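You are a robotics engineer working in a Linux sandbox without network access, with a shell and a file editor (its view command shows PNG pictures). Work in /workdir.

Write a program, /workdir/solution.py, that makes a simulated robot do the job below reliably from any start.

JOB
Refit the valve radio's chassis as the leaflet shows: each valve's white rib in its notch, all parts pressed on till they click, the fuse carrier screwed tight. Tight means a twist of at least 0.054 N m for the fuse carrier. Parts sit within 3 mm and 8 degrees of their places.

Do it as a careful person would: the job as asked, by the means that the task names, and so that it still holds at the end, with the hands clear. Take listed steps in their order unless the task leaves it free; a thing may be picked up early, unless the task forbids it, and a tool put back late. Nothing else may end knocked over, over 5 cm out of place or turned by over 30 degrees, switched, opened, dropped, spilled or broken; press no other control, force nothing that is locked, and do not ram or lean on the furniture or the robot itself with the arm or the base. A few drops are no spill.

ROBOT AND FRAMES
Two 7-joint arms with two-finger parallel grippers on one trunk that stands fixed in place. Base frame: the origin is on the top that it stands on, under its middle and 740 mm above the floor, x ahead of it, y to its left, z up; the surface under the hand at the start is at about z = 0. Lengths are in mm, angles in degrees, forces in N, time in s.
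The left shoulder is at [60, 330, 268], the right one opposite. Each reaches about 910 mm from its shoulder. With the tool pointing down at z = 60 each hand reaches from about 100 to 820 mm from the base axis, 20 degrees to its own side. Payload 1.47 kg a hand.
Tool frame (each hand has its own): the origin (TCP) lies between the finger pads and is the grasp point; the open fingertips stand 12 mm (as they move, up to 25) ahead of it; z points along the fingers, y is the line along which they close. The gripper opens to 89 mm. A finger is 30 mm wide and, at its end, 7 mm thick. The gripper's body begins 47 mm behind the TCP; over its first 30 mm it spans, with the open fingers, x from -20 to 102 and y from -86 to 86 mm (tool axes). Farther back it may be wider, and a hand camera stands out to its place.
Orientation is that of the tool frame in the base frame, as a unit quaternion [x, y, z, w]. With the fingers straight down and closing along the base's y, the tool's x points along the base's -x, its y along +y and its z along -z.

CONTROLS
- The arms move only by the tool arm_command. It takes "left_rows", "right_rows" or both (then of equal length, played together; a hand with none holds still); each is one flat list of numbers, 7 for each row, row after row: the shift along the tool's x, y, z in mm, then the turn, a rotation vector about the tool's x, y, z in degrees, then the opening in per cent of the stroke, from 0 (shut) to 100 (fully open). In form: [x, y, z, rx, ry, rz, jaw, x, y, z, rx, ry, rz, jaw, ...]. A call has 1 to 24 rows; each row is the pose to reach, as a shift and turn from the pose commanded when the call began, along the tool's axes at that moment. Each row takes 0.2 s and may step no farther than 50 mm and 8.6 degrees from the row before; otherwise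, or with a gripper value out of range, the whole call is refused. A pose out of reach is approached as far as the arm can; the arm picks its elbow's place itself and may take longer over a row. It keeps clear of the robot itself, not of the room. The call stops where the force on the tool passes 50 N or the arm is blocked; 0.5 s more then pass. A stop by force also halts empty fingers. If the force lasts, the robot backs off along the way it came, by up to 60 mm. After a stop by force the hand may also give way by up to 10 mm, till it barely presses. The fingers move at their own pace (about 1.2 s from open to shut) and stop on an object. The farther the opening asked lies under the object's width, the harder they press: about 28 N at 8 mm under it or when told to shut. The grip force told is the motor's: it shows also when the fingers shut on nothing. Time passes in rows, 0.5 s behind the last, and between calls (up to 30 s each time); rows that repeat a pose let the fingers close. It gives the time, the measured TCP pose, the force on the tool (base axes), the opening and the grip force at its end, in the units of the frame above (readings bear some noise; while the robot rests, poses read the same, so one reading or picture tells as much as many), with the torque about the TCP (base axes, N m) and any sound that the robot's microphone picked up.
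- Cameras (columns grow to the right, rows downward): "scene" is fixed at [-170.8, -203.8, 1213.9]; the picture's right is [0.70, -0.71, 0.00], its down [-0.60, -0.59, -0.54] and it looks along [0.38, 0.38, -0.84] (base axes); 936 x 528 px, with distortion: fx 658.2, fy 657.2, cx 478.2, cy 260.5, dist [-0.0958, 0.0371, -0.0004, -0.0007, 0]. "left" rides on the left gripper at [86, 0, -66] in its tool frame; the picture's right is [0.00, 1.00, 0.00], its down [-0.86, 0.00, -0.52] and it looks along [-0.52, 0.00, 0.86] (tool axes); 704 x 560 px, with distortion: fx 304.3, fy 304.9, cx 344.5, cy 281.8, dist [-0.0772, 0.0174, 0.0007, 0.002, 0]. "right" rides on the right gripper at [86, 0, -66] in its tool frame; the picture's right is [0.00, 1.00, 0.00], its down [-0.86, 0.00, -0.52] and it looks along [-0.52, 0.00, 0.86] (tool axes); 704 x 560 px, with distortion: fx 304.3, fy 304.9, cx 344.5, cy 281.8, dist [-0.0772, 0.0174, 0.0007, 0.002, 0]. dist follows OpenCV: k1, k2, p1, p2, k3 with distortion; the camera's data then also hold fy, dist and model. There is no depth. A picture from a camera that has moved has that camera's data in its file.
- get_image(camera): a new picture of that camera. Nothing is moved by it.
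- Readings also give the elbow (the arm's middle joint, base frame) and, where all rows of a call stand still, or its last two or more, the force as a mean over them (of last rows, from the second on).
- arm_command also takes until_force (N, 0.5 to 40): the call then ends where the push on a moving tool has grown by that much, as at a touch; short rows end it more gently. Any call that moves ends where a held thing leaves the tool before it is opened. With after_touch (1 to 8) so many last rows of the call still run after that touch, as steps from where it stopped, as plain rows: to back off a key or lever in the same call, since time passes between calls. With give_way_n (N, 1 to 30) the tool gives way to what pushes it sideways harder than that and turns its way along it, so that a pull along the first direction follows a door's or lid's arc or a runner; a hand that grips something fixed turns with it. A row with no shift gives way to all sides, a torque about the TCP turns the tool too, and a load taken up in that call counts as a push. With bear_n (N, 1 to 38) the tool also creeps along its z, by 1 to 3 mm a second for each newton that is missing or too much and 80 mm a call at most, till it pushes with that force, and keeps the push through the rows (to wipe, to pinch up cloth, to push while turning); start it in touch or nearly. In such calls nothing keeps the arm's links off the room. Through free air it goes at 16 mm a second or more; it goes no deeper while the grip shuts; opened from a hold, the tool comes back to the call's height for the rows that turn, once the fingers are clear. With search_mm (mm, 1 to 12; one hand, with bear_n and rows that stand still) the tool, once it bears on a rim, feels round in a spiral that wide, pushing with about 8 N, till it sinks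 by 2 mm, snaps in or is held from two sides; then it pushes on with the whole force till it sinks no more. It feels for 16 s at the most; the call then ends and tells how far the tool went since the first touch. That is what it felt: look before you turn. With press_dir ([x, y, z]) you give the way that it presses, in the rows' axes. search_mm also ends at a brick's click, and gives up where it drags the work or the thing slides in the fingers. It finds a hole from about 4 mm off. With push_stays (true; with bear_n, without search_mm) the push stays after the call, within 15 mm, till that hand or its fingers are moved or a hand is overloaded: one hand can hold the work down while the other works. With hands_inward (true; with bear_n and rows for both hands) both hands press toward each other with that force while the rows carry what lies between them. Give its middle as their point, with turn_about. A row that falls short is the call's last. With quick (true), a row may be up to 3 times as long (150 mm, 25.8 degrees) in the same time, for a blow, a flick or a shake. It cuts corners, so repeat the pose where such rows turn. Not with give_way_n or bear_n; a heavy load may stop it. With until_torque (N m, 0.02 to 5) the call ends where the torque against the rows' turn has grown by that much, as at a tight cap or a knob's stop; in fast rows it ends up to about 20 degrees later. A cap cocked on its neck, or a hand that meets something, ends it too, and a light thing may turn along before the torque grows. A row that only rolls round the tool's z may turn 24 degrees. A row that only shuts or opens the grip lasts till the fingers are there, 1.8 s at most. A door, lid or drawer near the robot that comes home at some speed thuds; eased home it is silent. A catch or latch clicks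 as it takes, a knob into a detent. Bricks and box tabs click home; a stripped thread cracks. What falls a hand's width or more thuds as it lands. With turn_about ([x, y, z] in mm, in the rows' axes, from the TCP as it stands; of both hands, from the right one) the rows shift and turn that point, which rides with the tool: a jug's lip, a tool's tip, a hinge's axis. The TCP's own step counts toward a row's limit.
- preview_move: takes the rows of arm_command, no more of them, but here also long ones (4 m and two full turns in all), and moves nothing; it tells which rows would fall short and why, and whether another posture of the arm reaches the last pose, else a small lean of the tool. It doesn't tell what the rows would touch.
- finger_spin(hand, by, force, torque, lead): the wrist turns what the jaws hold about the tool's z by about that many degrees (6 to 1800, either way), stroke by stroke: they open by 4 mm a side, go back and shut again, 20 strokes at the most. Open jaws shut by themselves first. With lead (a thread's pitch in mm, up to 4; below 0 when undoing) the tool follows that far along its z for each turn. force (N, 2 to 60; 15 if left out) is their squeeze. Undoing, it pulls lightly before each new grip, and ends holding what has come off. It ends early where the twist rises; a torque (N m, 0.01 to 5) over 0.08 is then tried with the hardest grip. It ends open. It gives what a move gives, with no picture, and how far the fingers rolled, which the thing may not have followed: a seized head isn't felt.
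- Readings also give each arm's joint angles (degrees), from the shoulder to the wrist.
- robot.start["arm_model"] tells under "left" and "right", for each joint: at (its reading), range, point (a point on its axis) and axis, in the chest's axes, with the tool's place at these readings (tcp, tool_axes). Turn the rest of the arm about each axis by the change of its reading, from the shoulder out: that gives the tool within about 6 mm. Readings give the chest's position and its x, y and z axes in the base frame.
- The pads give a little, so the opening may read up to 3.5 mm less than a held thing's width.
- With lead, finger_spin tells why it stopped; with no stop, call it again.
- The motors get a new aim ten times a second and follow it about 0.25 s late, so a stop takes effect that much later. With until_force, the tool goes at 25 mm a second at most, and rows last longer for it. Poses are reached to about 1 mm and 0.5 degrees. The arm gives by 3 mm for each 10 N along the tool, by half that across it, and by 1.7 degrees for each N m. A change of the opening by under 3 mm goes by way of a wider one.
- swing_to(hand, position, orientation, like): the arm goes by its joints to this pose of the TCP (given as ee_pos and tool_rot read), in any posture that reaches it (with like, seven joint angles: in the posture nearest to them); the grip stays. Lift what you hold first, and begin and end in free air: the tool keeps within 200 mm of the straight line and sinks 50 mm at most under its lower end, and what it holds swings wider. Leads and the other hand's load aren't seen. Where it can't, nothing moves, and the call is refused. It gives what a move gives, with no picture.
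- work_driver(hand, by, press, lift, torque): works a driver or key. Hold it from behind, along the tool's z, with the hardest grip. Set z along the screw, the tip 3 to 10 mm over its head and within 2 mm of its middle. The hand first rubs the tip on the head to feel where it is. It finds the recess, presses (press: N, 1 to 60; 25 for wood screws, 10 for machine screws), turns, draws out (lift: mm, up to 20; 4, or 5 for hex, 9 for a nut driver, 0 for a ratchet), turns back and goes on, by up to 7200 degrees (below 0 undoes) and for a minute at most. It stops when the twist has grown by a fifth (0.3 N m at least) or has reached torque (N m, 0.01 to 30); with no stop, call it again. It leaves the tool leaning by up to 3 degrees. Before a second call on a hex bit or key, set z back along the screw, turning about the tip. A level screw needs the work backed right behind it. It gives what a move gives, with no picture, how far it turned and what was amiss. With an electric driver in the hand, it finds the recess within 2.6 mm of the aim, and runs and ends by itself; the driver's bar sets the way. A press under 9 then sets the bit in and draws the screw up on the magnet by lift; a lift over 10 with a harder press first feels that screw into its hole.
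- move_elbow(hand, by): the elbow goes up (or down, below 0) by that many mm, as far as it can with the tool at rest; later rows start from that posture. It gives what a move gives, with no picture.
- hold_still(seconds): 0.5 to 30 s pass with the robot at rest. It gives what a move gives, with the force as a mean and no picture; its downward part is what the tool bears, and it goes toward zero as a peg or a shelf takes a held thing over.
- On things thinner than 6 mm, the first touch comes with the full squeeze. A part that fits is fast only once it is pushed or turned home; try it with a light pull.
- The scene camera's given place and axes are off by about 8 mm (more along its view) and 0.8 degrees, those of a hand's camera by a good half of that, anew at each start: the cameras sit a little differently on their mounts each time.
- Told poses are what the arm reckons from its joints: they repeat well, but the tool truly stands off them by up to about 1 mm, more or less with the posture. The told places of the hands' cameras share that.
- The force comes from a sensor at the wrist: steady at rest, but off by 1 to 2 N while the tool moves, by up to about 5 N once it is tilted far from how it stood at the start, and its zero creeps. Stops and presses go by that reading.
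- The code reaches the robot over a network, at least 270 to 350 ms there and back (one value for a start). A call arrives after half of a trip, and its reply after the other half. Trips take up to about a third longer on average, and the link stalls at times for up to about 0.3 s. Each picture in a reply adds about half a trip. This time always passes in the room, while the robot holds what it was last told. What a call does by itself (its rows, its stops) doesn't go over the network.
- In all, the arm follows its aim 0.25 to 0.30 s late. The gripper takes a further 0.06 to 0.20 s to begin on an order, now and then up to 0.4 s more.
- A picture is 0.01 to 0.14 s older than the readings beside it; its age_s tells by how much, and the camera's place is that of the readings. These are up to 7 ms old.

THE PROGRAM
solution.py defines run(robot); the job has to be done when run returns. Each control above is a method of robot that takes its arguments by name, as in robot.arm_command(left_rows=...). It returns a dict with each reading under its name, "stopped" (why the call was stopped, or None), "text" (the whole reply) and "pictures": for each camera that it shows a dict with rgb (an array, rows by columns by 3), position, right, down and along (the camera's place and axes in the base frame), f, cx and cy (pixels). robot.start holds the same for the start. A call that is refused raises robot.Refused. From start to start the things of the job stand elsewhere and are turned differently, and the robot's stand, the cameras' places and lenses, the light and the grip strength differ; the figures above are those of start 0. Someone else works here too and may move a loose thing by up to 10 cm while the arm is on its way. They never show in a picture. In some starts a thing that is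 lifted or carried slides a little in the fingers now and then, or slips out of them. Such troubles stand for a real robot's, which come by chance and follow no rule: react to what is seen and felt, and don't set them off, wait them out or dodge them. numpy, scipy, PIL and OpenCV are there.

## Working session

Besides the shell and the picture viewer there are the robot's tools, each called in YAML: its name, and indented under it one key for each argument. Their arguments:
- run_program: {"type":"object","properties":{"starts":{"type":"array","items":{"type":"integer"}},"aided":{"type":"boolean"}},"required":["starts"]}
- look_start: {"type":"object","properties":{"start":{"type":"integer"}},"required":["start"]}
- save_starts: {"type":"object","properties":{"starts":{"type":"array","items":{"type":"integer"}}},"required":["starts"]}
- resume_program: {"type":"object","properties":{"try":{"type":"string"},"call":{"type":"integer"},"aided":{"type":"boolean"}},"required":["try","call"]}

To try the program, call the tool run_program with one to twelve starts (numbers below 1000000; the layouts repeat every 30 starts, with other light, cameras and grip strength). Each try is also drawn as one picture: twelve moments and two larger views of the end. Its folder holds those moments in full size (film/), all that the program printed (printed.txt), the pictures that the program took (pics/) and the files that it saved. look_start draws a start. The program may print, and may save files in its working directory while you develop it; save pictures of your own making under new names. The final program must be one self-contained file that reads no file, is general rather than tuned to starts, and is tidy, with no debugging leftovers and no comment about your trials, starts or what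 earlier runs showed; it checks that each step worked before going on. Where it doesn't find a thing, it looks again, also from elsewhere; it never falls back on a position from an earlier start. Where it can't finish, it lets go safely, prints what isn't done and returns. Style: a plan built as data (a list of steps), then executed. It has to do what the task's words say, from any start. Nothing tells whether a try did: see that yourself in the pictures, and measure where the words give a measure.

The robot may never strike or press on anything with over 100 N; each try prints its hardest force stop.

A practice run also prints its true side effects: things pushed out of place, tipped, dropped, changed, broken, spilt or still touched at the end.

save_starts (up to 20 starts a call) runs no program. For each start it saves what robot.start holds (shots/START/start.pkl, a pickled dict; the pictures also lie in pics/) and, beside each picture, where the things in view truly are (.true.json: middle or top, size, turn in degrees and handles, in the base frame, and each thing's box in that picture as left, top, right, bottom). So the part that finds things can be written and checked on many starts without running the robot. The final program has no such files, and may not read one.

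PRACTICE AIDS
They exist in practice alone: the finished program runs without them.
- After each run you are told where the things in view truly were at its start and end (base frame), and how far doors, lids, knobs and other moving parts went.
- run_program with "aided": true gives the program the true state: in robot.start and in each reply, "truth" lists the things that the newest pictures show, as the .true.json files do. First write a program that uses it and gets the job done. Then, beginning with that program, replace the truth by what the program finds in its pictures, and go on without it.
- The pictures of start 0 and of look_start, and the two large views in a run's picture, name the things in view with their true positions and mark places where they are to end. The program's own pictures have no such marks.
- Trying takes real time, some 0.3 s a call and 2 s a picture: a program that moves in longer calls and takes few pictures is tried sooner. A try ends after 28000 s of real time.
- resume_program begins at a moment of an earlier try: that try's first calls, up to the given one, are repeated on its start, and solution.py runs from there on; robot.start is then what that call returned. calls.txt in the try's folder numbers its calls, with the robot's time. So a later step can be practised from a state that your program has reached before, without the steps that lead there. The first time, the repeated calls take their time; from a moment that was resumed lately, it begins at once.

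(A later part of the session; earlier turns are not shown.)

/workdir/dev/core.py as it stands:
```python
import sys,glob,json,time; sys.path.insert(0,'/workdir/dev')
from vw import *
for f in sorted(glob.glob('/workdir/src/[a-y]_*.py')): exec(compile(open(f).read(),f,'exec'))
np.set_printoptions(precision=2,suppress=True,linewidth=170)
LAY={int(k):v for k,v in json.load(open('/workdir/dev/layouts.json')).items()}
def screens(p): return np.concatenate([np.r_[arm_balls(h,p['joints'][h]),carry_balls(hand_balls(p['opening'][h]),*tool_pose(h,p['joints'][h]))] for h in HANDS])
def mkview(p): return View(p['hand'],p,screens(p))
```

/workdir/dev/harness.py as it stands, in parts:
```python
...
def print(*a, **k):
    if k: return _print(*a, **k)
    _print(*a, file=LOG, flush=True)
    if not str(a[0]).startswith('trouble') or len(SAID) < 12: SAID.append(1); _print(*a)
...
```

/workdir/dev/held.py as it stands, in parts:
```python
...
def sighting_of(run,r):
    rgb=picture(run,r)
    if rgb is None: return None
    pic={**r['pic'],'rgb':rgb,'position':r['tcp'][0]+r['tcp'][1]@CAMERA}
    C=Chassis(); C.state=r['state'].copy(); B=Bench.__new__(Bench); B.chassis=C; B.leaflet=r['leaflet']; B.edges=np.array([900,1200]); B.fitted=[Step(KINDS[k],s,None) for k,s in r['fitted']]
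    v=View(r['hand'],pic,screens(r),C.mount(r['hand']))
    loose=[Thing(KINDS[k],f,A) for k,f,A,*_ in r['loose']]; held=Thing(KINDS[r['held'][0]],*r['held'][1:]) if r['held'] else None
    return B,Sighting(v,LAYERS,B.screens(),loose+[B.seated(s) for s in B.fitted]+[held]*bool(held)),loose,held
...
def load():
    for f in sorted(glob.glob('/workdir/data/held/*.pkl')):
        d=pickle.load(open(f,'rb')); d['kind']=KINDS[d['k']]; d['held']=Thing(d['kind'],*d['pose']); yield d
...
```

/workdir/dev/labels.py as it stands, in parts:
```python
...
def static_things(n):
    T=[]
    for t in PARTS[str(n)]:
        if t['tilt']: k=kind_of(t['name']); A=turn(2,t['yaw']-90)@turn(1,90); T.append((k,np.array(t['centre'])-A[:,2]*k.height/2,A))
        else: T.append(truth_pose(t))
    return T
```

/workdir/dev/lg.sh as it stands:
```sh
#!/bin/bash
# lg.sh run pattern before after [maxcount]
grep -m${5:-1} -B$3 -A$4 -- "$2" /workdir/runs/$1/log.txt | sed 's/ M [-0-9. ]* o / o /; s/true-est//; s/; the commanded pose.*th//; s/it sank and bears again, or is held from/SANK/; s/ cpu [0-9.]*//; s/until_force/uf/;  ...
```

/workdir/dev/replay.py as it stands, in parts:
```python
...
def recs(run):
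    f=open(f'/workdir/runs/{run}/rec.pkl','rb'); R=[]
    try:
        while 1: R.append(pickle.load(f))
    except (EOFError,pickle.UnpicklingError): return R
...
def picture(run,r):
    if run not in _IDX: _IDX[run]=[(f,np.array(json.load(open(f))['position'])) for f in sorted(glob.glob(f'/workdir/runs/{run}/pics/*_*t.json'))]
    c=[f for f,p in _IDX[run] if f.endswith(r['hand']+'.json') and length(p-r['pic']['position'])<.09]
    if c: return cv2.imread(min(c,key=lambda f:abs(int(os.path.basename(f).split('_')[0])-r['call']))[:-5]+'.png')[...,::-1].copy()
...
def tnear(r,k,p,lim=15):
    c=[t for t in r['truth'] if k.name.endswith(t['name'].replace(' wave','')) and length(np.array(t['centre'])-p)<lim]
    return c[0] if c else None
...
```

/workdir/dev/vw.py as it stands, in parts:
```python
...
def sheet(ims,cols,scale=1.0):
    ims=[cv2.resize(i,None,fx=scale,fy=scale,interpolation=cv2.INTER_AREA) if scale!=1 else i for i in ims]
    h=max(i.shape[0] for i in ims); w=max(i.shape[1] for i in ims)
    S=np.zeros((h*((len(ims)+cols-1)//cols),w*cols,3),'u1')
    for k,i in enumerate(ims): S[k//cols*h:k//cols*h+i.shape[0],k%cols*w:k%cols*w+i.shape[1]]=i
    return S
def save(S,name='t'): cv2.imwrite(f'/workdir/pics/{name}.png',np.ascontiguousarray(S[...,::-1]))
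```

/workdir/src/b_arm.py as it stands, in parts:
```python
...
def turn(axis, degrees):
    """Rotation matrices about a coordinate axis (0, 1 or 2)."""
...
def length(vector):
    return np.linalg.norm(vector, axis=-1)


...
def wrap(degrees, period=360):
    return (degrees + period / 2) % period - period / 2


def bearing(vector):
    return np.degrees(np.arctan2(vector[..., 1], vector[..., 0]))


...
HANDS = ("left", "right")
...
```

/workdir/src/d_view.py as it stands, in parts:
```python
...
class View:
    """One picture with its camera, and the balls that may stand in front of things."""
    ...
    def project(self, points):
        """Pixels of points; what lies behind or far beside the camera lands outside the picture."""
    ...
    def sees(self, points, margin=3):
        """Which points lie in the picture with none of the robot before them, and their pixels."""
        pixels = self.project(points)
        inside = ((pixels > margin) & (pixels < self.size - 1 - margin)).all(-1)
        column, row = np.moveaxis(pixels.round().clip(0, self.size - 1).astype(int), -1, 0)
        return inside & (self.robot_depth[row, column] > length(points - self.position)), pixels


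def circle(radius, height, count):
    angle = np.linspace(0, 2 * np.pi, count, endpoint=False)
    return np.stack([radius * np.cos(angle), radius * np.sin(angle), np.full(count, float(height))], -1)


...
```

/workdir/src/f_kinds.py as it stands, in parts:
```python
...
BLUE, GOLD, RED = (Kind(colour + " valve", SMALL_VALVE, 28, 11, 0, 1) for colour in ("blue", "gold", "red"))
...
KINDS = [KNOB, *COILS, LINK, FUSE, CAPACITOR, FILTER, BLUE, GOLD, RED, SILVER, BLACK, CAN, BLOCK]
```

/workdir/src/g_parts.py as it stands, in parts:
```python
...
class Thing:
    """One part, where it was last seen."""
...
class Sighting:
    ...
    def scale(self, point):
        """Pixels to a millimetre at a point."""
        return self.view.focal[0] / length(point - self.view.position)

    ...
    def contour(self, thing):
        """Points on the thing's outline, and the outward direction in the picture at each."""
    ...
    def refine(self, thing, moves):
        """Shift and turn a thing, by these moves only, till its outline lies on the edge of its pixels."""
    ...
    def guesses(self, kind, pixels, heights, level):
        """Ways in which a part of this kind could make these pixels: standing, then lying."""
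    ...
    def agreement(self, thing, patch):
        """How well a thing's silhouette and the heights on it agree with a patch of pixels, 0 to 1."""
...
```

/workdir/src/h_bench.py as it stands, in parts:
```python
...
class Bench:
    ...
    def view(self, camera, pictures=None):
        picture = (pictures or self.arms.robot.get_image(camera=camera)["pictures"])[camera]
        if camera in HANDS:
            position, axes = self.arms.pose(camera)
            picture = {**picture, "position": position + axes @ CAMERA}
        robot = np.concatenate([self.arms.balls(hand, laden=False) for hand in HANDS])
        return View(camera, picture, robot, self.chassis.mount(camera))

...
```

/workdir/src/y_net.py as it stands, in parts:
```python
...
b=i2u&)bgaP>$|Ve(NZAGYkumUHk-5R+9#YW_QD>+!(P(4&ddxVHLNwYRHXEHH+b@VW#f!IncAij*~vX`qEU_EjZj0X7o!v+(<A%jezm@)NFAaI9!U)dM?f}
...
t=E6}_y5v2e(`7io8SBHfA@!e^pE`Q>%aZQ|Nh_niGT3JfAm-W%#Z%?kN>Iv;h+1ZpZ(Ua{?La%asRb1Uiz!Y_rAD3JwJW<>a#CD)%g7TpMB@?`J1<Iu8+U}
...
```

```bash
cd /workdir/dev; cat > t39.py <<'E'
from replay import *
rows=[]
for run in sorted(os.listdir('/workdir/runs')):
    if run[:3] not in ('021','012'): continue
    R=recs(run); pre=[]
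    for r in R:
        if r['phase']=='pick' and not r['held']: pre.append(r); continue
        if r['held'] and len(pre)>=2:
            k,f,A=r['held']; k=KINDS[k]; mid=f+A[:,2]*k.height/2; t=tnear(r,k,mid,40); a,b=pre[-2:]; pre=[]
            if t is None or A[2,2]<.95: continue
            e=(t['centre']-mid)@turn(2,bearing(r['tcp'][1][:,1])-90); E=[]
            for q in (a,b):
                c=[Thing(k,f,A) for kk,f,A,*_ in q['loose'] if KINDS[kk] is k]
                if not c: break
                u=min(c,key=lambda u:length((u.middle-q['tcp'][0])[:2])); tt=tnear(q,k,u.middle)
                if tt is None or not u.standing: break
                E.append((tt['centre']-u.middle)@turn(2,bearing(q['tcp'][1][:,1])-90))
            if len(E)==2: rows.append((run,k.name,r['hand'],np.r_[E[0][:2],E[1][:2],e,np.degrees(np.arcsin(b['tcp'][1][2,0])),t['tilt']]))
        pre=[]
pickle.dump(rows,open('t39.pkl','wb'))
for pre in ('012','021'):
    X=np.array([r[3] for r in rows if r[0][:3]==pre]); X=X[(abs(X[:,6])<1.2)&(X[:,8]<2)]; print(pre,len(X),'mean',X.mean(0),'sd',X.std(0)); print(np.corrcoef(X[:,[0,2,4,7]].T))
    print('held-last sd',(X[:,4]-X[:,2]).std())
for run in sorted({r[0] for r in rows if r[0][:3]=='021'}):
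  for h in HANDS:
    X=np.array([r[3] for r in rows if r[0]==run and r[2]==h])
    if len(X): print(run,h,'far',X[:,0].round(1),'\n     near',X[:,2].round(1),'\n     held',X[:,4].round(1))
E
python3 t39.py
```

```text
012 210 mean [-0.2  -0.05 -0.18 -0.06 -0.16  0.01 -0.15 -2.1   0.09] sd [ 1.64  1.63  1.63  1.63  1.65  0.48  0.26 10.11  0.29]
[[ 1.    0.99  0.95 -0.05]
 [ 0.99  1.    0.96 -0.06]
 [ 0.95  0.96  1.   -0.07]
 [-0.05 -0.06 -0.07  1.  ]]
held-last sd 0.45648180131953325
021 195 mean [-0.3   0.08 -0.17 -0.05 -0.16  0.02 -0.06 -3.13  0.1 ] sd [ 0.87  0.61  0.96  0.61  1.14  0.47  0.43 11.86  0.3 ]
[[ 1.    0.57  0.42  0.18]
 [ 0.57  1.    0.78  0.1 ]
 [ 0.42  0.78  1.   -0.  ]
 [ 0.18  0.1  -0.    1.  ]]
held-last sd 0.7100769402477127
021_start101 left far [-0.1 -0.6 -0.2  1.   0.4  0.2 -1.9 -0.9 -0.1 -1.5 -0.7 -1.2 -1.1] 
     near [-0.2 -0.7 -0.7  0.9 -0.7 -0.2 -1.3 -0.7  0.3 -0.8 -1.2 -1.2 -0.7] 
     held [-0.4 -0.5  0.1  1.  -0.6 -0.3 -1.4 -1.   0.5 -1.6 -0.7 -1.8 -0.6]
021_start101 right far [-0.3 -0.1] 
     near [-0.6 -0.4] 
     held [-0.3 -0.7]
021_start121 left far [-1.2 -1.   1.1  1.   0.4  0.9  1.4 -0.1 -0.  -0.8 -2.3 -0.9 -0.3 -0.5  0.9] 
     near [-1.  -1.   1.  -0.3  0.6  0.4  1.4 -0.1  0.1 -0.  -1.3  0.1  0.4 -1.3  1. ] 
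     held [-0.7 -1.9  0.1 -0.5  0.3  1.3  0.8  0.2  0.1  0.2 -1.5  0.6  0.9 -2.   1.7]
021_start121 right far [-1.9 -1.1 -1.8 -1.1 -1.8  0.3] 
     near [-1.9  1.1  1.8 -0.2 -1.4  2.3] 
     held [-2.8  0.1  1.5 -0.5 -1.8  3.4]
021_start128 left far [ 0.3 -0.1 -0.5  0.5 -0.   0.9 -1.2 -0.6 -0.7 -1.7 -1.3  0.5  1.   0.3] 
     near [-0.3 -0.8 -0.2  0.1 -0.4  1.  -1.3 -0.3 -0.7  3.  -1.2  0.3  1.4  0.4] 
     held [-0.8 -1.   0.4  0.6  0.  -0.1 -1.8 -0.1 -1.4  2.3 -1.1  0.5  1.3  0.9]
021_start128 right far [ 0.1  0.3 -0.5] 
     near [-0.4  0.6 -1.1] 
     held [-0.2 -0.1 -0.1]
021_start130 left far [-1.1 -0.8 -0.2 -0.7  0.3  0.8  0.9  0.2  0.6 -0.4 -0.5 -1.4 -1.5 -1.6  0.2  0.8  0.1] 
     near [-1.8 -0.7 -0.2 -1.   1.4  0.6  0.7  0.9  1.4 -0.2 -0.6 -1.9  2.8 -1.9 -0.   0.7 -0.3] 
     held [-2.2 -0.9 -0.9 -1.2  0.5  0.9  0.1 -0.1  1.9 -1.   0.  -1.9  3.5 -1.7 -0.   1.3 -0.4]
021_start132 left far [ 0.3 -1.  -1.   0.3  0.2  0.6  0.7  0.6 -1.1 -1.1 -1.2 -1.4 -0.6 -2.6  0.1  0.1  1.8 -0.7] 
     near [ 0.5 -0.9 -1.4  0.8  0.6  0.9  0.   0.8 -0.7 -0.6 -1.2 -1.8  1.1 -1.3  0.3  0.1  0.4 -0.4] 
     held [ 0.1 -1.5 -0.9  0.   0.6  1.1 -0.3  0.2 -0.9 -0.7 -1.1 -1.7  1.3 -0.3 -0.1  0.5 -0.7 -0.2]
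021_start140 left far [-0.9 -0.2 -1.5 -0.9  0.4 -0.3 -0.2] 
     near [-0.6 -1.3 -1.4 -0.5  0.7 -0.2  2.3] 
     held [-1.3 -0.4 -1.  -1.4  0.5 -0.2  2.2]
021_start140 right far [-0.4  0.6  1.2  0.5  0.4  0.6 -1.7  0.   0.8  0.1] 
     near [ 0.2  2.   1.1 -0.  -1.6 -0.1 -2.  -0.1  0.4 -0.4] 
     held [-0.5  1.6  1.6 -1.7  3.9 -0.3 -2.2 -0.5  0.3 -1.2]
021_start141 left far [-0.2  0.1  0.1  1.   0.9  0.5 -0.3 -0.2 -0.  -1.1 -1.7 -1.3 -1.6 -1.1 -1.2  0.1  0.   0.7 -0.5 -1.1  0.1] 
     near [-0.3 -0.8  0.8  0.7  0.4  0.1 -0.2 -0.1  0.1 -0.6 -1.7  0.4  1.1  0.7 -1.1 -0.2 -0.1  0.4 -0.5 -1.   0.1] 
     held [-0.5  0.2  1.2  0.1  0.4 -0.2  0.2 -0.7 -0.3 -1.  -1.4  0.9  1.8  0.9 -0.8  0.  -0.1 -4.5 -0.6 -1.3 -0. ]
021_start141 right far [0.5] 
     near [1.5] 
     held [1.4]
021_start144 left far [-0.4 -0.4 -2.1 -0.5 -0.2 -1.2 -1.4  0.5  0.3  0.4] 
     near [ 0.4 -1.1 -1.5 -0.1 -0.6  0.3 -1.5 -0.8  0.2 -0.4] 
     held [-1.  -1.5 -0.4  1.2 -0.7  0.6 -1.3 -1.4  0.7 -1.2]
021_start144 right far [ 0.  -0.2  0.   0.   0. ] 
     near [ 0.1 -0.9 -0.7  0.2  0.1] 
     held [ 0.7 -1.8 -1.2 -0.  -0.5]
021_start90 left far [-0.8 -0.1 -1.2 -1.5 -0.   0.7  0.2  0.6 -0.1 -1.5 -1.6 -1.5 -1.7  0.3  0.   0.9  0.3] 
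     near [-0.8 -0.7 -0.9 -1.   0.5 -0.5 -0.5  0.8  0.2 -1.  -1.  -1.6 -1.2 -0.2  0.5  1.5  0.3] 
     held [ 0.2 -0.9 -0.6  0.2  0.1 -1.2 -0.   0.1  0.3 -0.9  0.  -0.3  0.5 -1.1  1.4  1.2  1.4]
021_start94 left far [-1.1  0.2  1.5  0.7  1.5  1.1 -0.2 -1.1 -0.  -0.2 -1.4 -1.3 -1.3 -2.  -1.1 -0.8 -1.6] 
     near [-0.9 -1.   1.3  1.1  1.3  1.1  0.7 -1.1  0.1 -0.4 -1.4 -1.3 -1.3 -2.  -1.1 -0.8 -1.6] 
     held [-0.5 -1.6  0.8  0.9  1.2  1.1  0.7 -1.5 -0.2  0.4 -2.4 -1.2 -1.8  0.1 -1.6 -0.  -0.8]
021_start94 right far [-0.6] 
     near [-0.7] 
     held [-1.3]
021_start95 left far [-0.9  0.4 -0.1  0.5  1.1  1.   0.7  1.  -1.1  0.3  0.  -1.5 -1.4  0.3  0.9 -0.8] 
     near [-0.6 -1.4 -0.9 -1.1  1.2  0.9  0.6  0.6 -1.1 -0.1  0.   3.6 -1.7  0.7  0.7 -0.1] 
     held [-0.7 -1.7 -0.7 -1.7  1.1  1.   1.4  1.5 -1.2 -0.9  2.   1.6 -2.2  1.2  1.1  0.6]
021_start95 right far [-0.6] 
     near [0.8] 
     held [0.5]
021_start97 left far [-1.4  0.3 -0.7  1.2 -1.9 -0.3  0.2 -0.3 -0.6 -0.7  0.7  0.6] 
     near [-0.1  0.4  2.   0.8 -1.6  0.1  0.5 -0.2 -0.1 -1.2  1.2  0.2] 
     held [ 0.4 -0.2  2.3  0.2 -0.9 -0.4  0.9 -0.6 -0.6 -1.4 -0.5  0. ]
021_start97 right far [-1.5 -0.9 -0.3 -0.1 -0.5] 
     near [-1.7  0.4 -0.1  0.3 -1.9] 
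     held [-1.8  0.8  0.1  0.3 -1.1]
```

```bash
cd /workdir; grep -n "^== \|trouble\|POP\|GIVEN" runs/021_start121/log.txt | sed -n 28,100p | cut -c1-140; W=190 dev/lg.sh 021_start121 "slipped" 12 34 1
```

```text
292:== fit square filter can [352.1  54.2  45.1] tcp z 87.5
315:== pick blue valve left [ 43.9 429.7   0.0] pitch 30 cost 26 standing
324:== set down
346:== pick blue valve right [ 359.7 -184.1    0.0] pitch 0 cost 12 standing
355:== fit blue valve [351.9  -5.9  44.8] tcp z 97.3
370:== pick gold valve left [280.1 410.5   0.0] pitch 0 cost 14 standing
379:== fit gold valve [352.2 114.2  44.9] tcp z 97.1
404:== pick red valve left [179.0 418.6   0.0] pitch 15 cost 28 standing
410:trouble: things round the red valve are not as they were
430:== pick red valve left [135.1 376.8  14.3] pitch 53 cost 20 LYING
434:trouble: the red valve is not seen where it was
449:== pick red valve left [195.5 423.2   0.0] pitch 15 cost 14 standing
453:trouble: the red valve is not seen where it was
474:== pick red valve left [177.3 417.4   0.0] pitch 30 cost 31 standing
478:trouble: the red valve is not seen where it was
479:== pick red valve left [177.3 417.4   0.0] pitch 30 cost 47 standing
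483:trouble: things round the red valve are not as they were
498:== pick red valve left [156.7 391.2   0.0] pitch 30 cost 43 standing
504:trouble: the red valve is not seen where it was
520:== pick red valve left [181.2 414.1   0.0] pitch 15 cost 13 standing
526:trouble: things round the red valve are not as they were
550:== pick red valve left [156.7 391.2   0.0] pitch 30 cost 19 standing
554:trouble: the red valve is not seen where it was
557:GIVEN UP red valve (-135, 12, 45)
572:== pick silver valve left [241.9 309.2   0.0] pitch 15 cost 17 standing
581:== set down
598:== pick silver valve right [ 330.9 -178.1    0.0] pitch 0 cost 11 standing
607:== fit silver valve [415.0 171.4  44.7] tcp z 104.9
615:POP ['silver valve']
617:== pick silver valve right [415.1 171.4  44.7] pitch 0 cost 9 standing
626:== set down
639:== pick silver valve right [ 361.7 -185.6    0.0] pitch 0 cost 12 standing
648:== fit silver valve [415.2 171.3  44.8] tcp z 104.6
658:== pick black valve left [506.5 348.9   0.0] pitch 0 cost 17 standing
669:== fit black valve [415.3 234.4  44.8] tcp z 115.1
678:== pick screening can left [ 513.7 -167.3    0.0] pitch 0 cost 12 standing
687:== fit screening can [352.3 234.4  44.8] tcp z 104.6
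698:== pick screening can left [ 215.6 -184.4    0.0] pitch 15 cost 21 standing
707:== fit screening can [352.1 114.4  44.8] tcp z 108.2
713:POP ['gold valve']
715:trouble: the valve under the can has come loose
717:== set down
727:== pick gold valve left [352.1 114.4  44.8] pitch 0 cost 20 standing
736:== set down
751:== pick gold valve right [ 300.1 -180.0    0.0] pitch 0 cost 14 standing
760:== fit gold valve [351.9 114.2  44.8] tcp z 97.4
769:== pick screening can right [ 105.8 -209.0    0.0] pitch 30 cost 16 standing
778:== fit screening can [352.0 114.3  44.8] tcp z 109.9
787:== fit screening can [351.8  -5.8  44.8] tcp z 109.9
798:== pick screening can left [541.4 479.1   0.0] pitch 0 cost 12 standing
809:== fit screening can [351.9 114.1  44.8] tcp z 105.3
```

```bash
cd /workdir/dev; cat > t37.py <<'E'
from replay import *
run='021_start121'; last=None; ims=[]
for r in recs(run):
    t=[t for t in r['truth'] if t['name']=='red valve']
    if t and (last is None or t[0]!=last): print(r['call'],r['phase'],r['hand'],r['tcp'][0].round(),t[0]); last=t[0]
    if 365<r['call']<470:
        print('    ',r['call'],[(f.round(),A[2,2]>.9,round(tr,1),round(d,1),s) for k,f,A,tr,d,s in r['loose'] if KINDS[k] is RED])
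        o=None
        if t:
            rgb=picture(run,r); pic={**r['pic'],'rgb':rgb}; v=View(r['hand'],pic,np.zeros((0,4))); c=v.project(np.array(t[0]['centre'],float)).round().astype(int)
            im=cv2.copyMakeBorder(rgb,200,200,200,200,0)[c[1]+100:c[1]+300,c[0]+100:c[0]+300].copy()
            if im.shape==(200,200,3): cv2.putText(im,str(r['call']),(2,12),0,.5,(255,255,0),1); ims.append(im)
save(sheet(ims[:28],7))
E
python3 t37.py | cut -c1-260
```

```text
11 survey left [400. 140. 225.] {'name': 'red valve', 'centre': [170.0, 408.0, 14.0], 'size': [29.0, 30.0, 76.0], 'yaw': 129.0, 'tilt': 90, 'foot_top_z': [-7.0, 35.0]}
     367 [(array([179., 419.,   0.]), np.True_, np.float64(2.8), 3, False)]
     369 [(array([179., 419.,   0.]), np.True_, np.float64(2.8), 3, False)]
     371 [(array([179., 419.,   0.]), np.True_, np.float64(2.8), 3, False), (array([205., 436.,   0.]), np.True_, np.float64(0.4), np.float64(7.4), True)]
     374 [(array([179., 419.,   0.]), np.True_, np.float64(3.4), 3, True), (array([205., 436.,   0.]), np.True_, np.float64(0.4), np.float64(7.4), False)]
     376 [(array([200., 424.,   0.]), np.True_, 4, np.float64(4.2), True), (array([205., 436.,   0.]), np.True_, np.float64(0.4), np.float64(7.4), False)]
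     379 [(array([200., 424.,   0.]), np.True_, 4, np.float64(4.2), False)]
     381 [(array([200., 424.,   0.]), np.True_, 4, np.float64(4.2), False)]
     383 []
     385 []
     387 [(array([200., 421.,   0.]), np.True_, np.float64(0.1), np.float64(7.4), True)]
     389 []
     391 [(array([196., 415.,   0.]), np.True_, np.float64(0.0), np.float64(8.6), True), (array([135., 377.,  14.]), np.False_, np.float64(0.0), np.float64(10.1), True)]
     393 [(array([202., 439.,   0.]), np.True_, np.float64(0.4), np.float64(7.0), True), (array([135., 377.,  14.]), np.False_, np.float64(0.0), np.float64(10.1), False)]
     395 [(array([135., 377.,  14.]), np.False_, np.float64(0.0), np.float64(10.1), False)]
     398 [(array([196., 423.,   0.]), np.True_, np.float64(0.7), np.float64(5.9), True)]
     400 [(array([196., 423.,   0.]), np.True_, np.float64(0.7), np.float64(5.9), False)]
     402 [(array([196., 423.,   0.]), np.True_, np.float64(0.7), np.float64(5.9), False)]
     404 [(array([196., 423.,   0.]), np.True_, np.float64(0.7), np.float64(5.9), False)]
     406 [(array([196., 423.,   0.]), np.True_, np.float64(0.7), np.float64(5.9), False)]
     408 [(array([196., 423.,   0.]), np.True_, np.float64(0.7), np.float64(5.9), False)]
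     410 [(array([196., 423.,   0.]), np.True_, np.float64(0.7), np.float64(5.9), False)]
     412 [(array([196., 423.,   0.]), np.True_, np.float64(0.7), np.float64(5.9), False)]
     415 [(array([196., 423.,   0.]), np.True_, np.float64(0.7), np.float64(5.9), False)]
     417 []
     419 []
     421 [(array([177., 417.,   0.]), np.True_, np.float64(0.6), np.float64(4.1), True), (array([127., 374.,  14.]), np.False_, np.float64(0.1), np.float64(9.6), True)]
     423 [(array([177., 417.,   0.]), np.True_, np.float64(0.6), np.float64(4.1), False), (array([127., 374.,  14.]), np.False_, np.float64(0.1), np.float64(9.6), False)]
     425 [(array([177., 417.,   0.]), np.True_, np.float64(0.6), np.float64(4.1), False), (array([127., 374.,  14.]), np.False_, np.float64(0.1), np.float64(9.6), False)]
     427 [(array([177., 417.,   0.]), np.True_, np.float64(0.6), np.float64(4.1), False), (array([127., 374.,  14.]), np.False_, np.float64(0.1), np.float64(9.6), False), (array([206., 431.,   0.]), np.True_, np.float64(0.2), np.float64(7.8), True)]
     429 [(array([177., 417.,   0.]), np.True_, np.float64(0.6), np.float64(4.1), False), (array([127., 374.,  14.]), np.False_, np.float64(0.1), np.float64(9.6), False)]
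     431 [(array([177., 417.,   0.]), np.True_, np.float64(0.6), np.float64(4.1), False), (array([127., 374.,  14.]), np.False_, np.float64(0.1), np.float64(9.6), False), (array([198., 439.,   0.]), np.True_, np.float64(0.1), np.float64(7.8), True)]
     433 [(array([177., 417.,   0.]), np.True_, np.float64(0.6), np.float64(4.1), False), (array([127., 374.,  14.]), np.False_, np.float64(0.1), np.float64(9.6), False)]
     435 [(array([177., 417.,   0.]), np.True_, np.float64(0.6), np.float64(4.1), False), (array([127., 374.,  14.]), np.False_, np.float64(0.1), np.float64(9.6), False)]
     438 [(array([177., 417.,   0.]), np.True_, np.float64(0.6), np.float64(4.1), False), (array([127., 374.,  14.]), np.False_, np.float64(0.1), np.float64(9.6), False)]
     441 [(array([157., 391.,   0.]), np.True_, np.float64(1.2), np.float64(1.1), True), (array([181., 414.,   0.]), np.True_, np.float64(1.1), np.float64(1.2), True)]
     443 [(array([157., 391.,   0.]), np.True_, np.float64(1.2), np.float64(1.3), False), (array([181., 414.,   0.]), np.True_, np.float64(1.1), np.float64(1.4), False)]
     445 [(array([157., 391.,   0.]), np.True_, np.float64(1.2), np.float64(1.5), False), (array([181., 414.,   0.]), np.True_, np.float64(1.1), np.float64(1.6), False)]
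     447 [(array([157., 391.,   0.]), np.True_, np.float64(1.2), np.float64(1.7), False), (array([181., 414.,   0.]), np.True_, np.float64(1.1), np.float64(1.8), False)]
     449 [(array([157., 391.,   0.]), np.True_, np.float64(1.2), np.float64(1.9), False), (array([181., 414.,   0.]), np.True_, np.float64(1.1), np.float64(2.0), False)]
     451 [(array([157., 391.,   0.]), np.True_, np.float64(1.2), np.float64(2.1), False), (array([181., 414.,   0.]), np.True_, np.float64(1.1), np.float64(2.2), False)]
     453 [(array([157., 391.,   0.]), np.True_, np.float64(0.9), np.float64(2.3), False), (array([181., 414.,   0.]), np.True_, np.float64(1.1), np.float64(2.4), False)]
     455 [(array([157., 391.,   0.]), np.True_, np.float64(0.9), np.float64(2.5), False), (array([181., 414.,   0.]), np.True_, np.float64(1.1), np.float64(2.6), False)]
     458 [(array([157., 391.,   0.]), np.True_, np.float64(1.9), np.float64(2.7), True), (array([181., 414.,   0.]), np.True_, np.float64(2.6), np.float64(2.8), True)]
     460 [(array([157., 391.,   0.]), np.True_, np.float64(1.9), np.float64(2.9), False), (array([181., 414.,   0.]), np.True_, np.float64(2.6), 3, False), (array([199., 434.,   0.]), np.True_, np.float64(0.9), np.float64(5.1), True)]
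     463 [(array([157., 391.,   0.]), np.True_, np.float64(0.9), 3, False), (array([181., 414.,   0.]), np.True_, np.float64(2.6), 3, False)]
     465 [(array([157., 391.,   0.]), np.True_, np.float64(0.9), 3, False), (array([181., 414.,   0.]), np.True_, np.float64(2.6), 3, False), (array([212., 434.,   0.]), np.True_, np.float64(0.1), np.float64(8.1), True)]
     467 [(array([157., 391.,   0.]), np.True_, np.float64(0.9), 3, False), (array([181., 414.,   0.]), np.True_, np.float64(2.6), 3, False)]
     469 [(array([157., 391.,   0.]), np.True_, np.float64(0.9), 3, False), (array([181., 414.,   0.]), np.True_, np.float64(2.6), 3, False)]
```

```bash
cd /workdir/dev; cat > t40.py <<'E'
from replay import *
for run in sorted(os.listdir('/workdir/runs')):
    if not os.path.exists(f'/workdir/runs/{run}/rec.pkl'): continue
    try: R=recs(run)
    except Exception: continue
    seen={}
    for r in R:
        for t in r.get('truth') or []:
            if t.get('tilt',0)>30: seen.setdefault((t['name'],tuple(np.round(np.array(t['centre'])/20))),[]).append((r['call'],t['centre'],t['yaw'],t['tilt']))
    for k,v in seen.items(): print(run,k[0],len(v),v[0],v[-1][0])
for f in sorted(glob.glob('/workdir/shots/*/pics/*.true.json')+glob.glob('/workdir/shots/*/*.true.json')):
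    T=json.load(open(f)); T=T['things'] if isinstance(T,dict) else T
    for t in T:
        if t.get('tilt',0)>30: print(f,t['name'],t['centre'])
print(len(glob.glob('/workdir/shots/*')))
print([ (k.name,f.round()) for k,f,A in __import__('labels').static_things(1) if k.keyed])
E
python3 t40.py | cut -c1-200; python3 - <<'E'
import cv2
E
ls /workdir/shots/1 /workdir/shots/1/pics
```

```text
012_start90 fuse carrier 6 (178, [42.0, 627.0, 10.0], 179.0, 91) 193
012_start90 fuse carrier 1 (196, [45.0, 631.0, 9.0], 178.0, 91) 196
012_start90 fuse carrier 1 (199, [403.0, 221.0, 141.0], -28.0, 90) 199
012_start90 fuse carrier 153 (201, [402.0, 222.0, 107.0], -28.0, 90) 819
012_start91 red valve 150 (11, [170.0, 408.0, 14.0], 129.0, 90) 493
021_start121 red valve 225 (11, [170.0, 408.0, 14.0], 129.0, 90) 743
021_start130 black valve 20 (420, [190.0, 560.0, 19.0], -99.0, 83) 505
/workdir/shots/1/pics/000_left.true.json red valve [170.0, 408.0, 14.0]
/workdir/shots/1/pics/000_right.true.json red valve [170.0, 408.0, 14.0]
/workdir/shots/1/pics/000_scene.true.json red valve [170.0, 408.0, 14.0]
30
[('red valve', array([140., 384.,  14.])), ('gold valve', array([280., 411.,   0.])), ('blue valve', array([ 43., 429.,   0.])), ('black valve', array([503., 350.,   0.])), ('silver valve', array([243
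/workdir/shots/1:
pics
start.pkl

/workdir/shots/1/pics:
000_left.json
000_left.png
000_left.true.json
000_right.json
000_right.png
000_right.true.json
000_scene.json
000_scene.png
000_scene.true.json
```

View /workdir/pics/t.png

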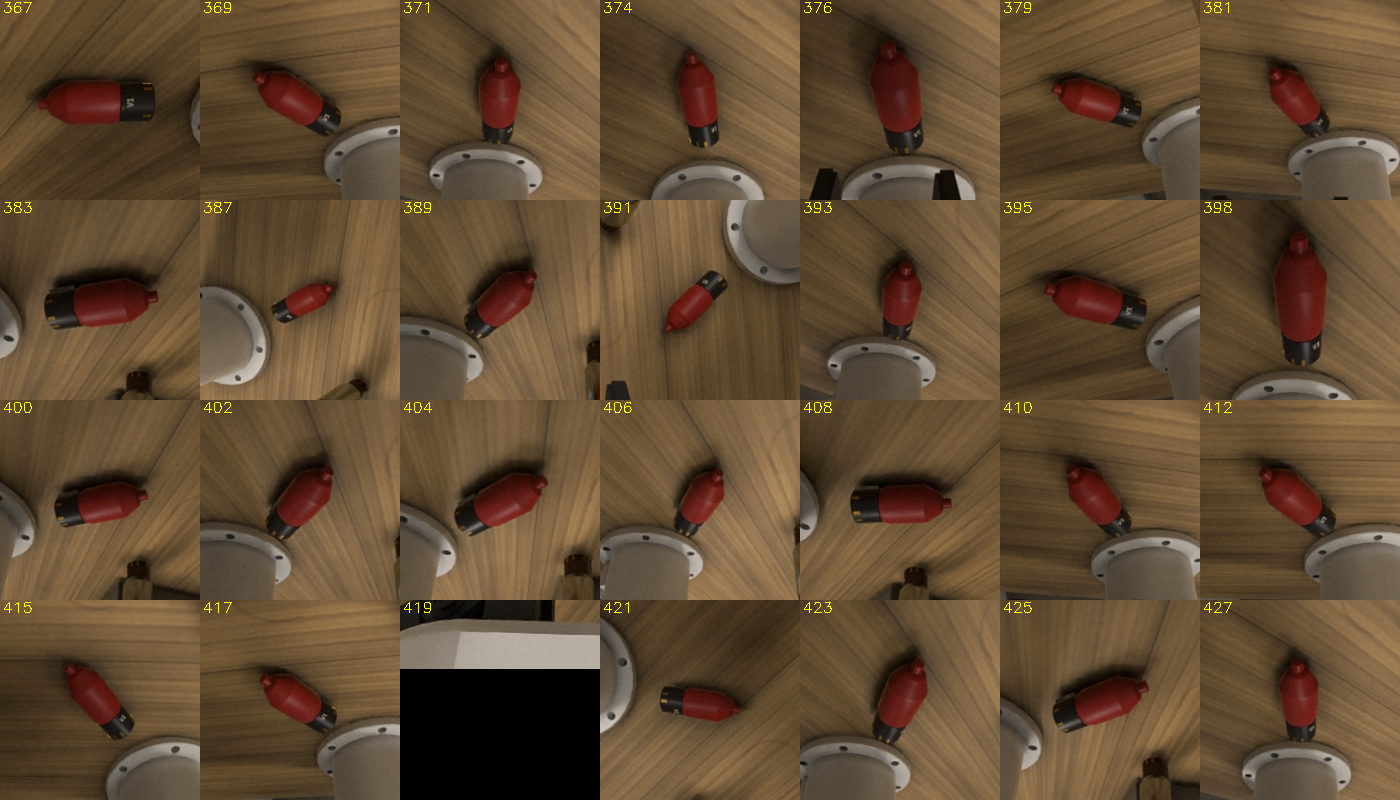

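```bash
cd /workdir/dev; cat > t41.py <<'E'
from held import *
run,name,lo,hi=sys.argv[1],sys.argv[2],int(sys.argv[3]),int(sys.argv[4]); kind=[k for k in KINDS if k.name==name][0]; ims=[]
for r in recs(run):
    t=[t for t in r['truth'] if t['name']==name and t['tilt']>45]
    if not(t and lo<=r['call']<=hi): continue
    B,S,loose,held=sighting_of(run,r); c=np.array(t[0]['centre'],float); px=S.view.project(c).round().astype(int)
    if not S.view.sees(c)[0]: continue
    i=KINDS.index(kind)+1; n,P,sz,_=cv2.connectedComponentsWithStats((S.labels==i).astype('u1')); 
    crop=lambda im:cv2.copyMakeBorder(im,200,200,200,200,0)[px[1]+125:px[1]+275,px[0]+125:px[0]+275]
    up=lambda a:cv2.resize(a,None,fx=2,fy=2,interpolation=0)
    lab=up(np.dstack([S.chances[...,i],S.heights*(S.labels==i),1-S.chances[...,0]-S.chances[...,i]])*255).clip(0,255).astype('u1'); im=S.view.rgb.copy(); out=[]
    if n>1:
        patch=P==1+sz[1:,4].argmax(); row,col=np.nonzero(patch); pixels=np.c_[col,row]*2+.5
        for g in S.guesses(kind,pixels,S.heights[row,col],0.):
            f=S.refine(g,S.SLIDE if g.standing and not kind.breadth else S.SLIDE_AND_TURN); out.append('%s %.2f d%.1f e%.0f/%.0f a%.0f'%('SL'[not g.standing],S.agreement(f,patch),f.doubt,length(g.middle-c),length(f.middle-c),wrap(bearing(f.axes[:,2])-t[0]['yaw']+90)))
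            for p in S.view.project(S.contour(f)[0]).round().astype(int): cv2.circle(im,tuple(map(int,p)),0,(0,255,0) if g.standing else (0,255,255))
    print(r['call'],'scale %.1f'%S.scale(c),*out,sep=' | '); cv2.putText(a:=crop(im).copy(),str(r['call']),(2,12),0,.5,(255,255,0),1); ims.append(np.hstack([a,crop(lab)]))
save(sheet(ims[:30],5))
E
python3 t41.py 021_start121 "red valve" 360 440
```

```text
360 | scale 1.4 | S 0.34 d1.4 e47/54 a-39 | L 0.43 d1.0 e2/3 a2 | L 0.54 d1.2 e2/2 a-11
363 | scale 1.4 | S 0.31 d1.2 e47/52 a-39 | L 0.43 d0.9 e3/4 a-2 | L 0.44 d0.9 e3/3 a-2
365 | scale 1.2 | S 0.28 d1.5 e53/61 a-39 | L 0.30 d1.3 e4/3 a174 | L 0.31 d3.2 e4/14 a69
367 | scale 1.4 | S 0.31 d1.2 e46/51 a-39 | L 0.43 d0.8 e3/4 a-2 | L 0.48 d0.8 e3/3 a-1
369 | scale 1.3 | S 0.30 d1.3 e51/60 a-39 | L 0.31 d1.2 e4/2 a176 | L 0.45 d2.4 e4/17 a143
371 | scale 1.3 | S 0.61 d1.3 e58/50 a-39 | L 0.41 d1.2 e7/5 a-178 | L 0.42 d1.3 e7/5 a-177
374 | scale 1.2 | S 0.61 d1.0 e39/31 a-39 | L 0.41 d0.9 e2/3 a1 | L 0.41 d0.9 e2/3 a1
376 | scale 1.6 | S 0.67 d0.6 e48/42 a-39 | L 0.38 d1.0 e7/4 a180 | L 0.38 d1.0 e7/4 a180
379 | scale 1.2 | S 0.32 d2.7 e57/63 a-39 | L 0.36 d1.1 e5/8 a-2 | L 0.44 d2.0 e5/8 a12
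381 | scale 1.2 | S 0.39 d1.2 e61/65 a-39 | L 0.34 d1.4 e4/3 a179 | L 0.45 d2.8 e4/14 a149
383 | scale 1.4 | S 0.34 d1.4 e47/52 a-39 | L 0.38 d1.0 e2/5 a4 | L 0.56 d1.3 e2/3 a-14
387 | scale 0.7 | S 0.59 d2.2 e42/40 a-39 | L 0.34 d1.4 e2/4 a1 | L 0.34 d1.4 e2/4 a1
389 | scale 1.3 | S 0.38 d1.2 e56/62 a-39 | L 0.44 d1.0 e2/6 a3 | L 0.46 d2.2 e2/8 a-22
391 | scale 0.9 | S 0.51 d1.9 e33/36 a-39 | L 0.42 d1.1 e4/3 a-0 | L 0.42 d1.1 e4/3 a-0
393 | scale 1.2 | S 0.61 d1.4 e60/51 a-39 | L 0.46 d1.6 e6/4 a-178 | L 0.47 d1.6 e6/4 a-177
395 | scale 1.3 | S 0.29 d1.5 e55/64 a-39 | L 0.29 d1.1 e4/4 a175 | L 0.35 d2.8 e4/13 a54
398 | scale 1.5 | S 0.62 d0.8 e45/38 a-39 | L 0.43 d0.6 e5/4 a1 | L 0.12 d3.2 e5/9 a-38
400 | scale 1.2 | S 0.37 d1.9 e50/55 a-39 | L 0.39 d1.1 e3/5 a4 | L 0.51 d1.7 e3/3 a-13
402 | scale 1.3 | S 0.38 d1.1 e57/61 a-39 | L 0.52 d1.0 e2/6 a2 | L 0.43 d2.2 e2/8 a-30
404 | scale 1.3 | S 0.27 d1.2 e52/62 a-39 | L 0.43 d0.9 e3/5 a3 | L 0.48 d1.9 e3/10 a-30
406 | scale 1.1 | S 0.47 d1.5 e61/57 a-39 | L 0.45 d1.7 e5/3 a-179 | L 0.18 d3.3 e5/9 a-105
408 | scale 1.2 | S 0.33 d1.5 e47/52 a-39 | L 0.42 d1.1 e3/4 a3 | L 0.46 d1.1 e3/5 a-8
410 | scale 1.3 | S 0.39 d1.1 e58/63 a-39 | L 0.38 d1.1 e3/5 a-1 | L 0.41 d2.1 e3/8 a26
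412 | scale 1.3 | S 0.32 d1.1 e59/65 a-39 | L 0.27 d1.2 e3/6 a176 | L 0.10 d2.7 e3/1 a89
415 | scale 1.2 | S 0.48 d1.3 e39/42 a-39 | L 0.36 d1.0 e2/4 a0 | L 0.36 d1.0 e2/4 a0
417 | scale 1.2 | S 0.30 d1.3 e57/66 a-39 | L 0.29 d1.2 e4/5 a175 | L 0.29 d3.9 e4/17 a78
421 | scale 1.0 | S 0.73 d1.7 e27/27 a-39 | L 0.47 d1.3 e1/1 a1 | L 0.47 d1.3 e1/1 a1
423 | scale 1.3 | S 0.42 d1.1 e56/54 a-39 | L 0.49 d1.0 e4/5 a2 | L 0.28 d2.3 e4/16 a-81
425 | scale 1.3 | S 0.34 d1.6 e47/52 a-39 | L 0.42 d1.0 e1/4 a1 | L 0.49 d1.6 e1/1 a-12
427 | scale 1.3 | S 0.52 d1.3 e58/51 a-39 | L 0.45 d1.5 e5/3 a180 | L 0.48 d1.5 e5/3 a-179
429 | scale 1.2 | S 0.34 d1.7 e48/53 a-39 | L 0.43 d1.2 e3/5 a3 | L 0.51 d1.5 e3/4 a-7
431 | scale 1.3 | S 0.53 d1.2 e55/51 a-39 | L 0.46 d1.2 e8/5 a-178 | L 0.47 d1.2 e8/5 a-177
433 | scale 1.3 | S 0.34 d1.7 e50/52 a-39 | L 0.33 d1.0 e3/4 a-1 | L 0.41 d1.6 e3/5 a10
435 | scale 1.3 | S 0.30 d1.9 e47/55 a-39 | L 0.41 d1.0 e2/4 a3 | L 0.51 d1.3 e2/2 a-12
438 | scale 1.3 | S 0.48 d0.9 e41/44 a-39 | L 0.40 d0.9 e3/4 a2 | L 0.48 d1.5 e3/4 a-18
```

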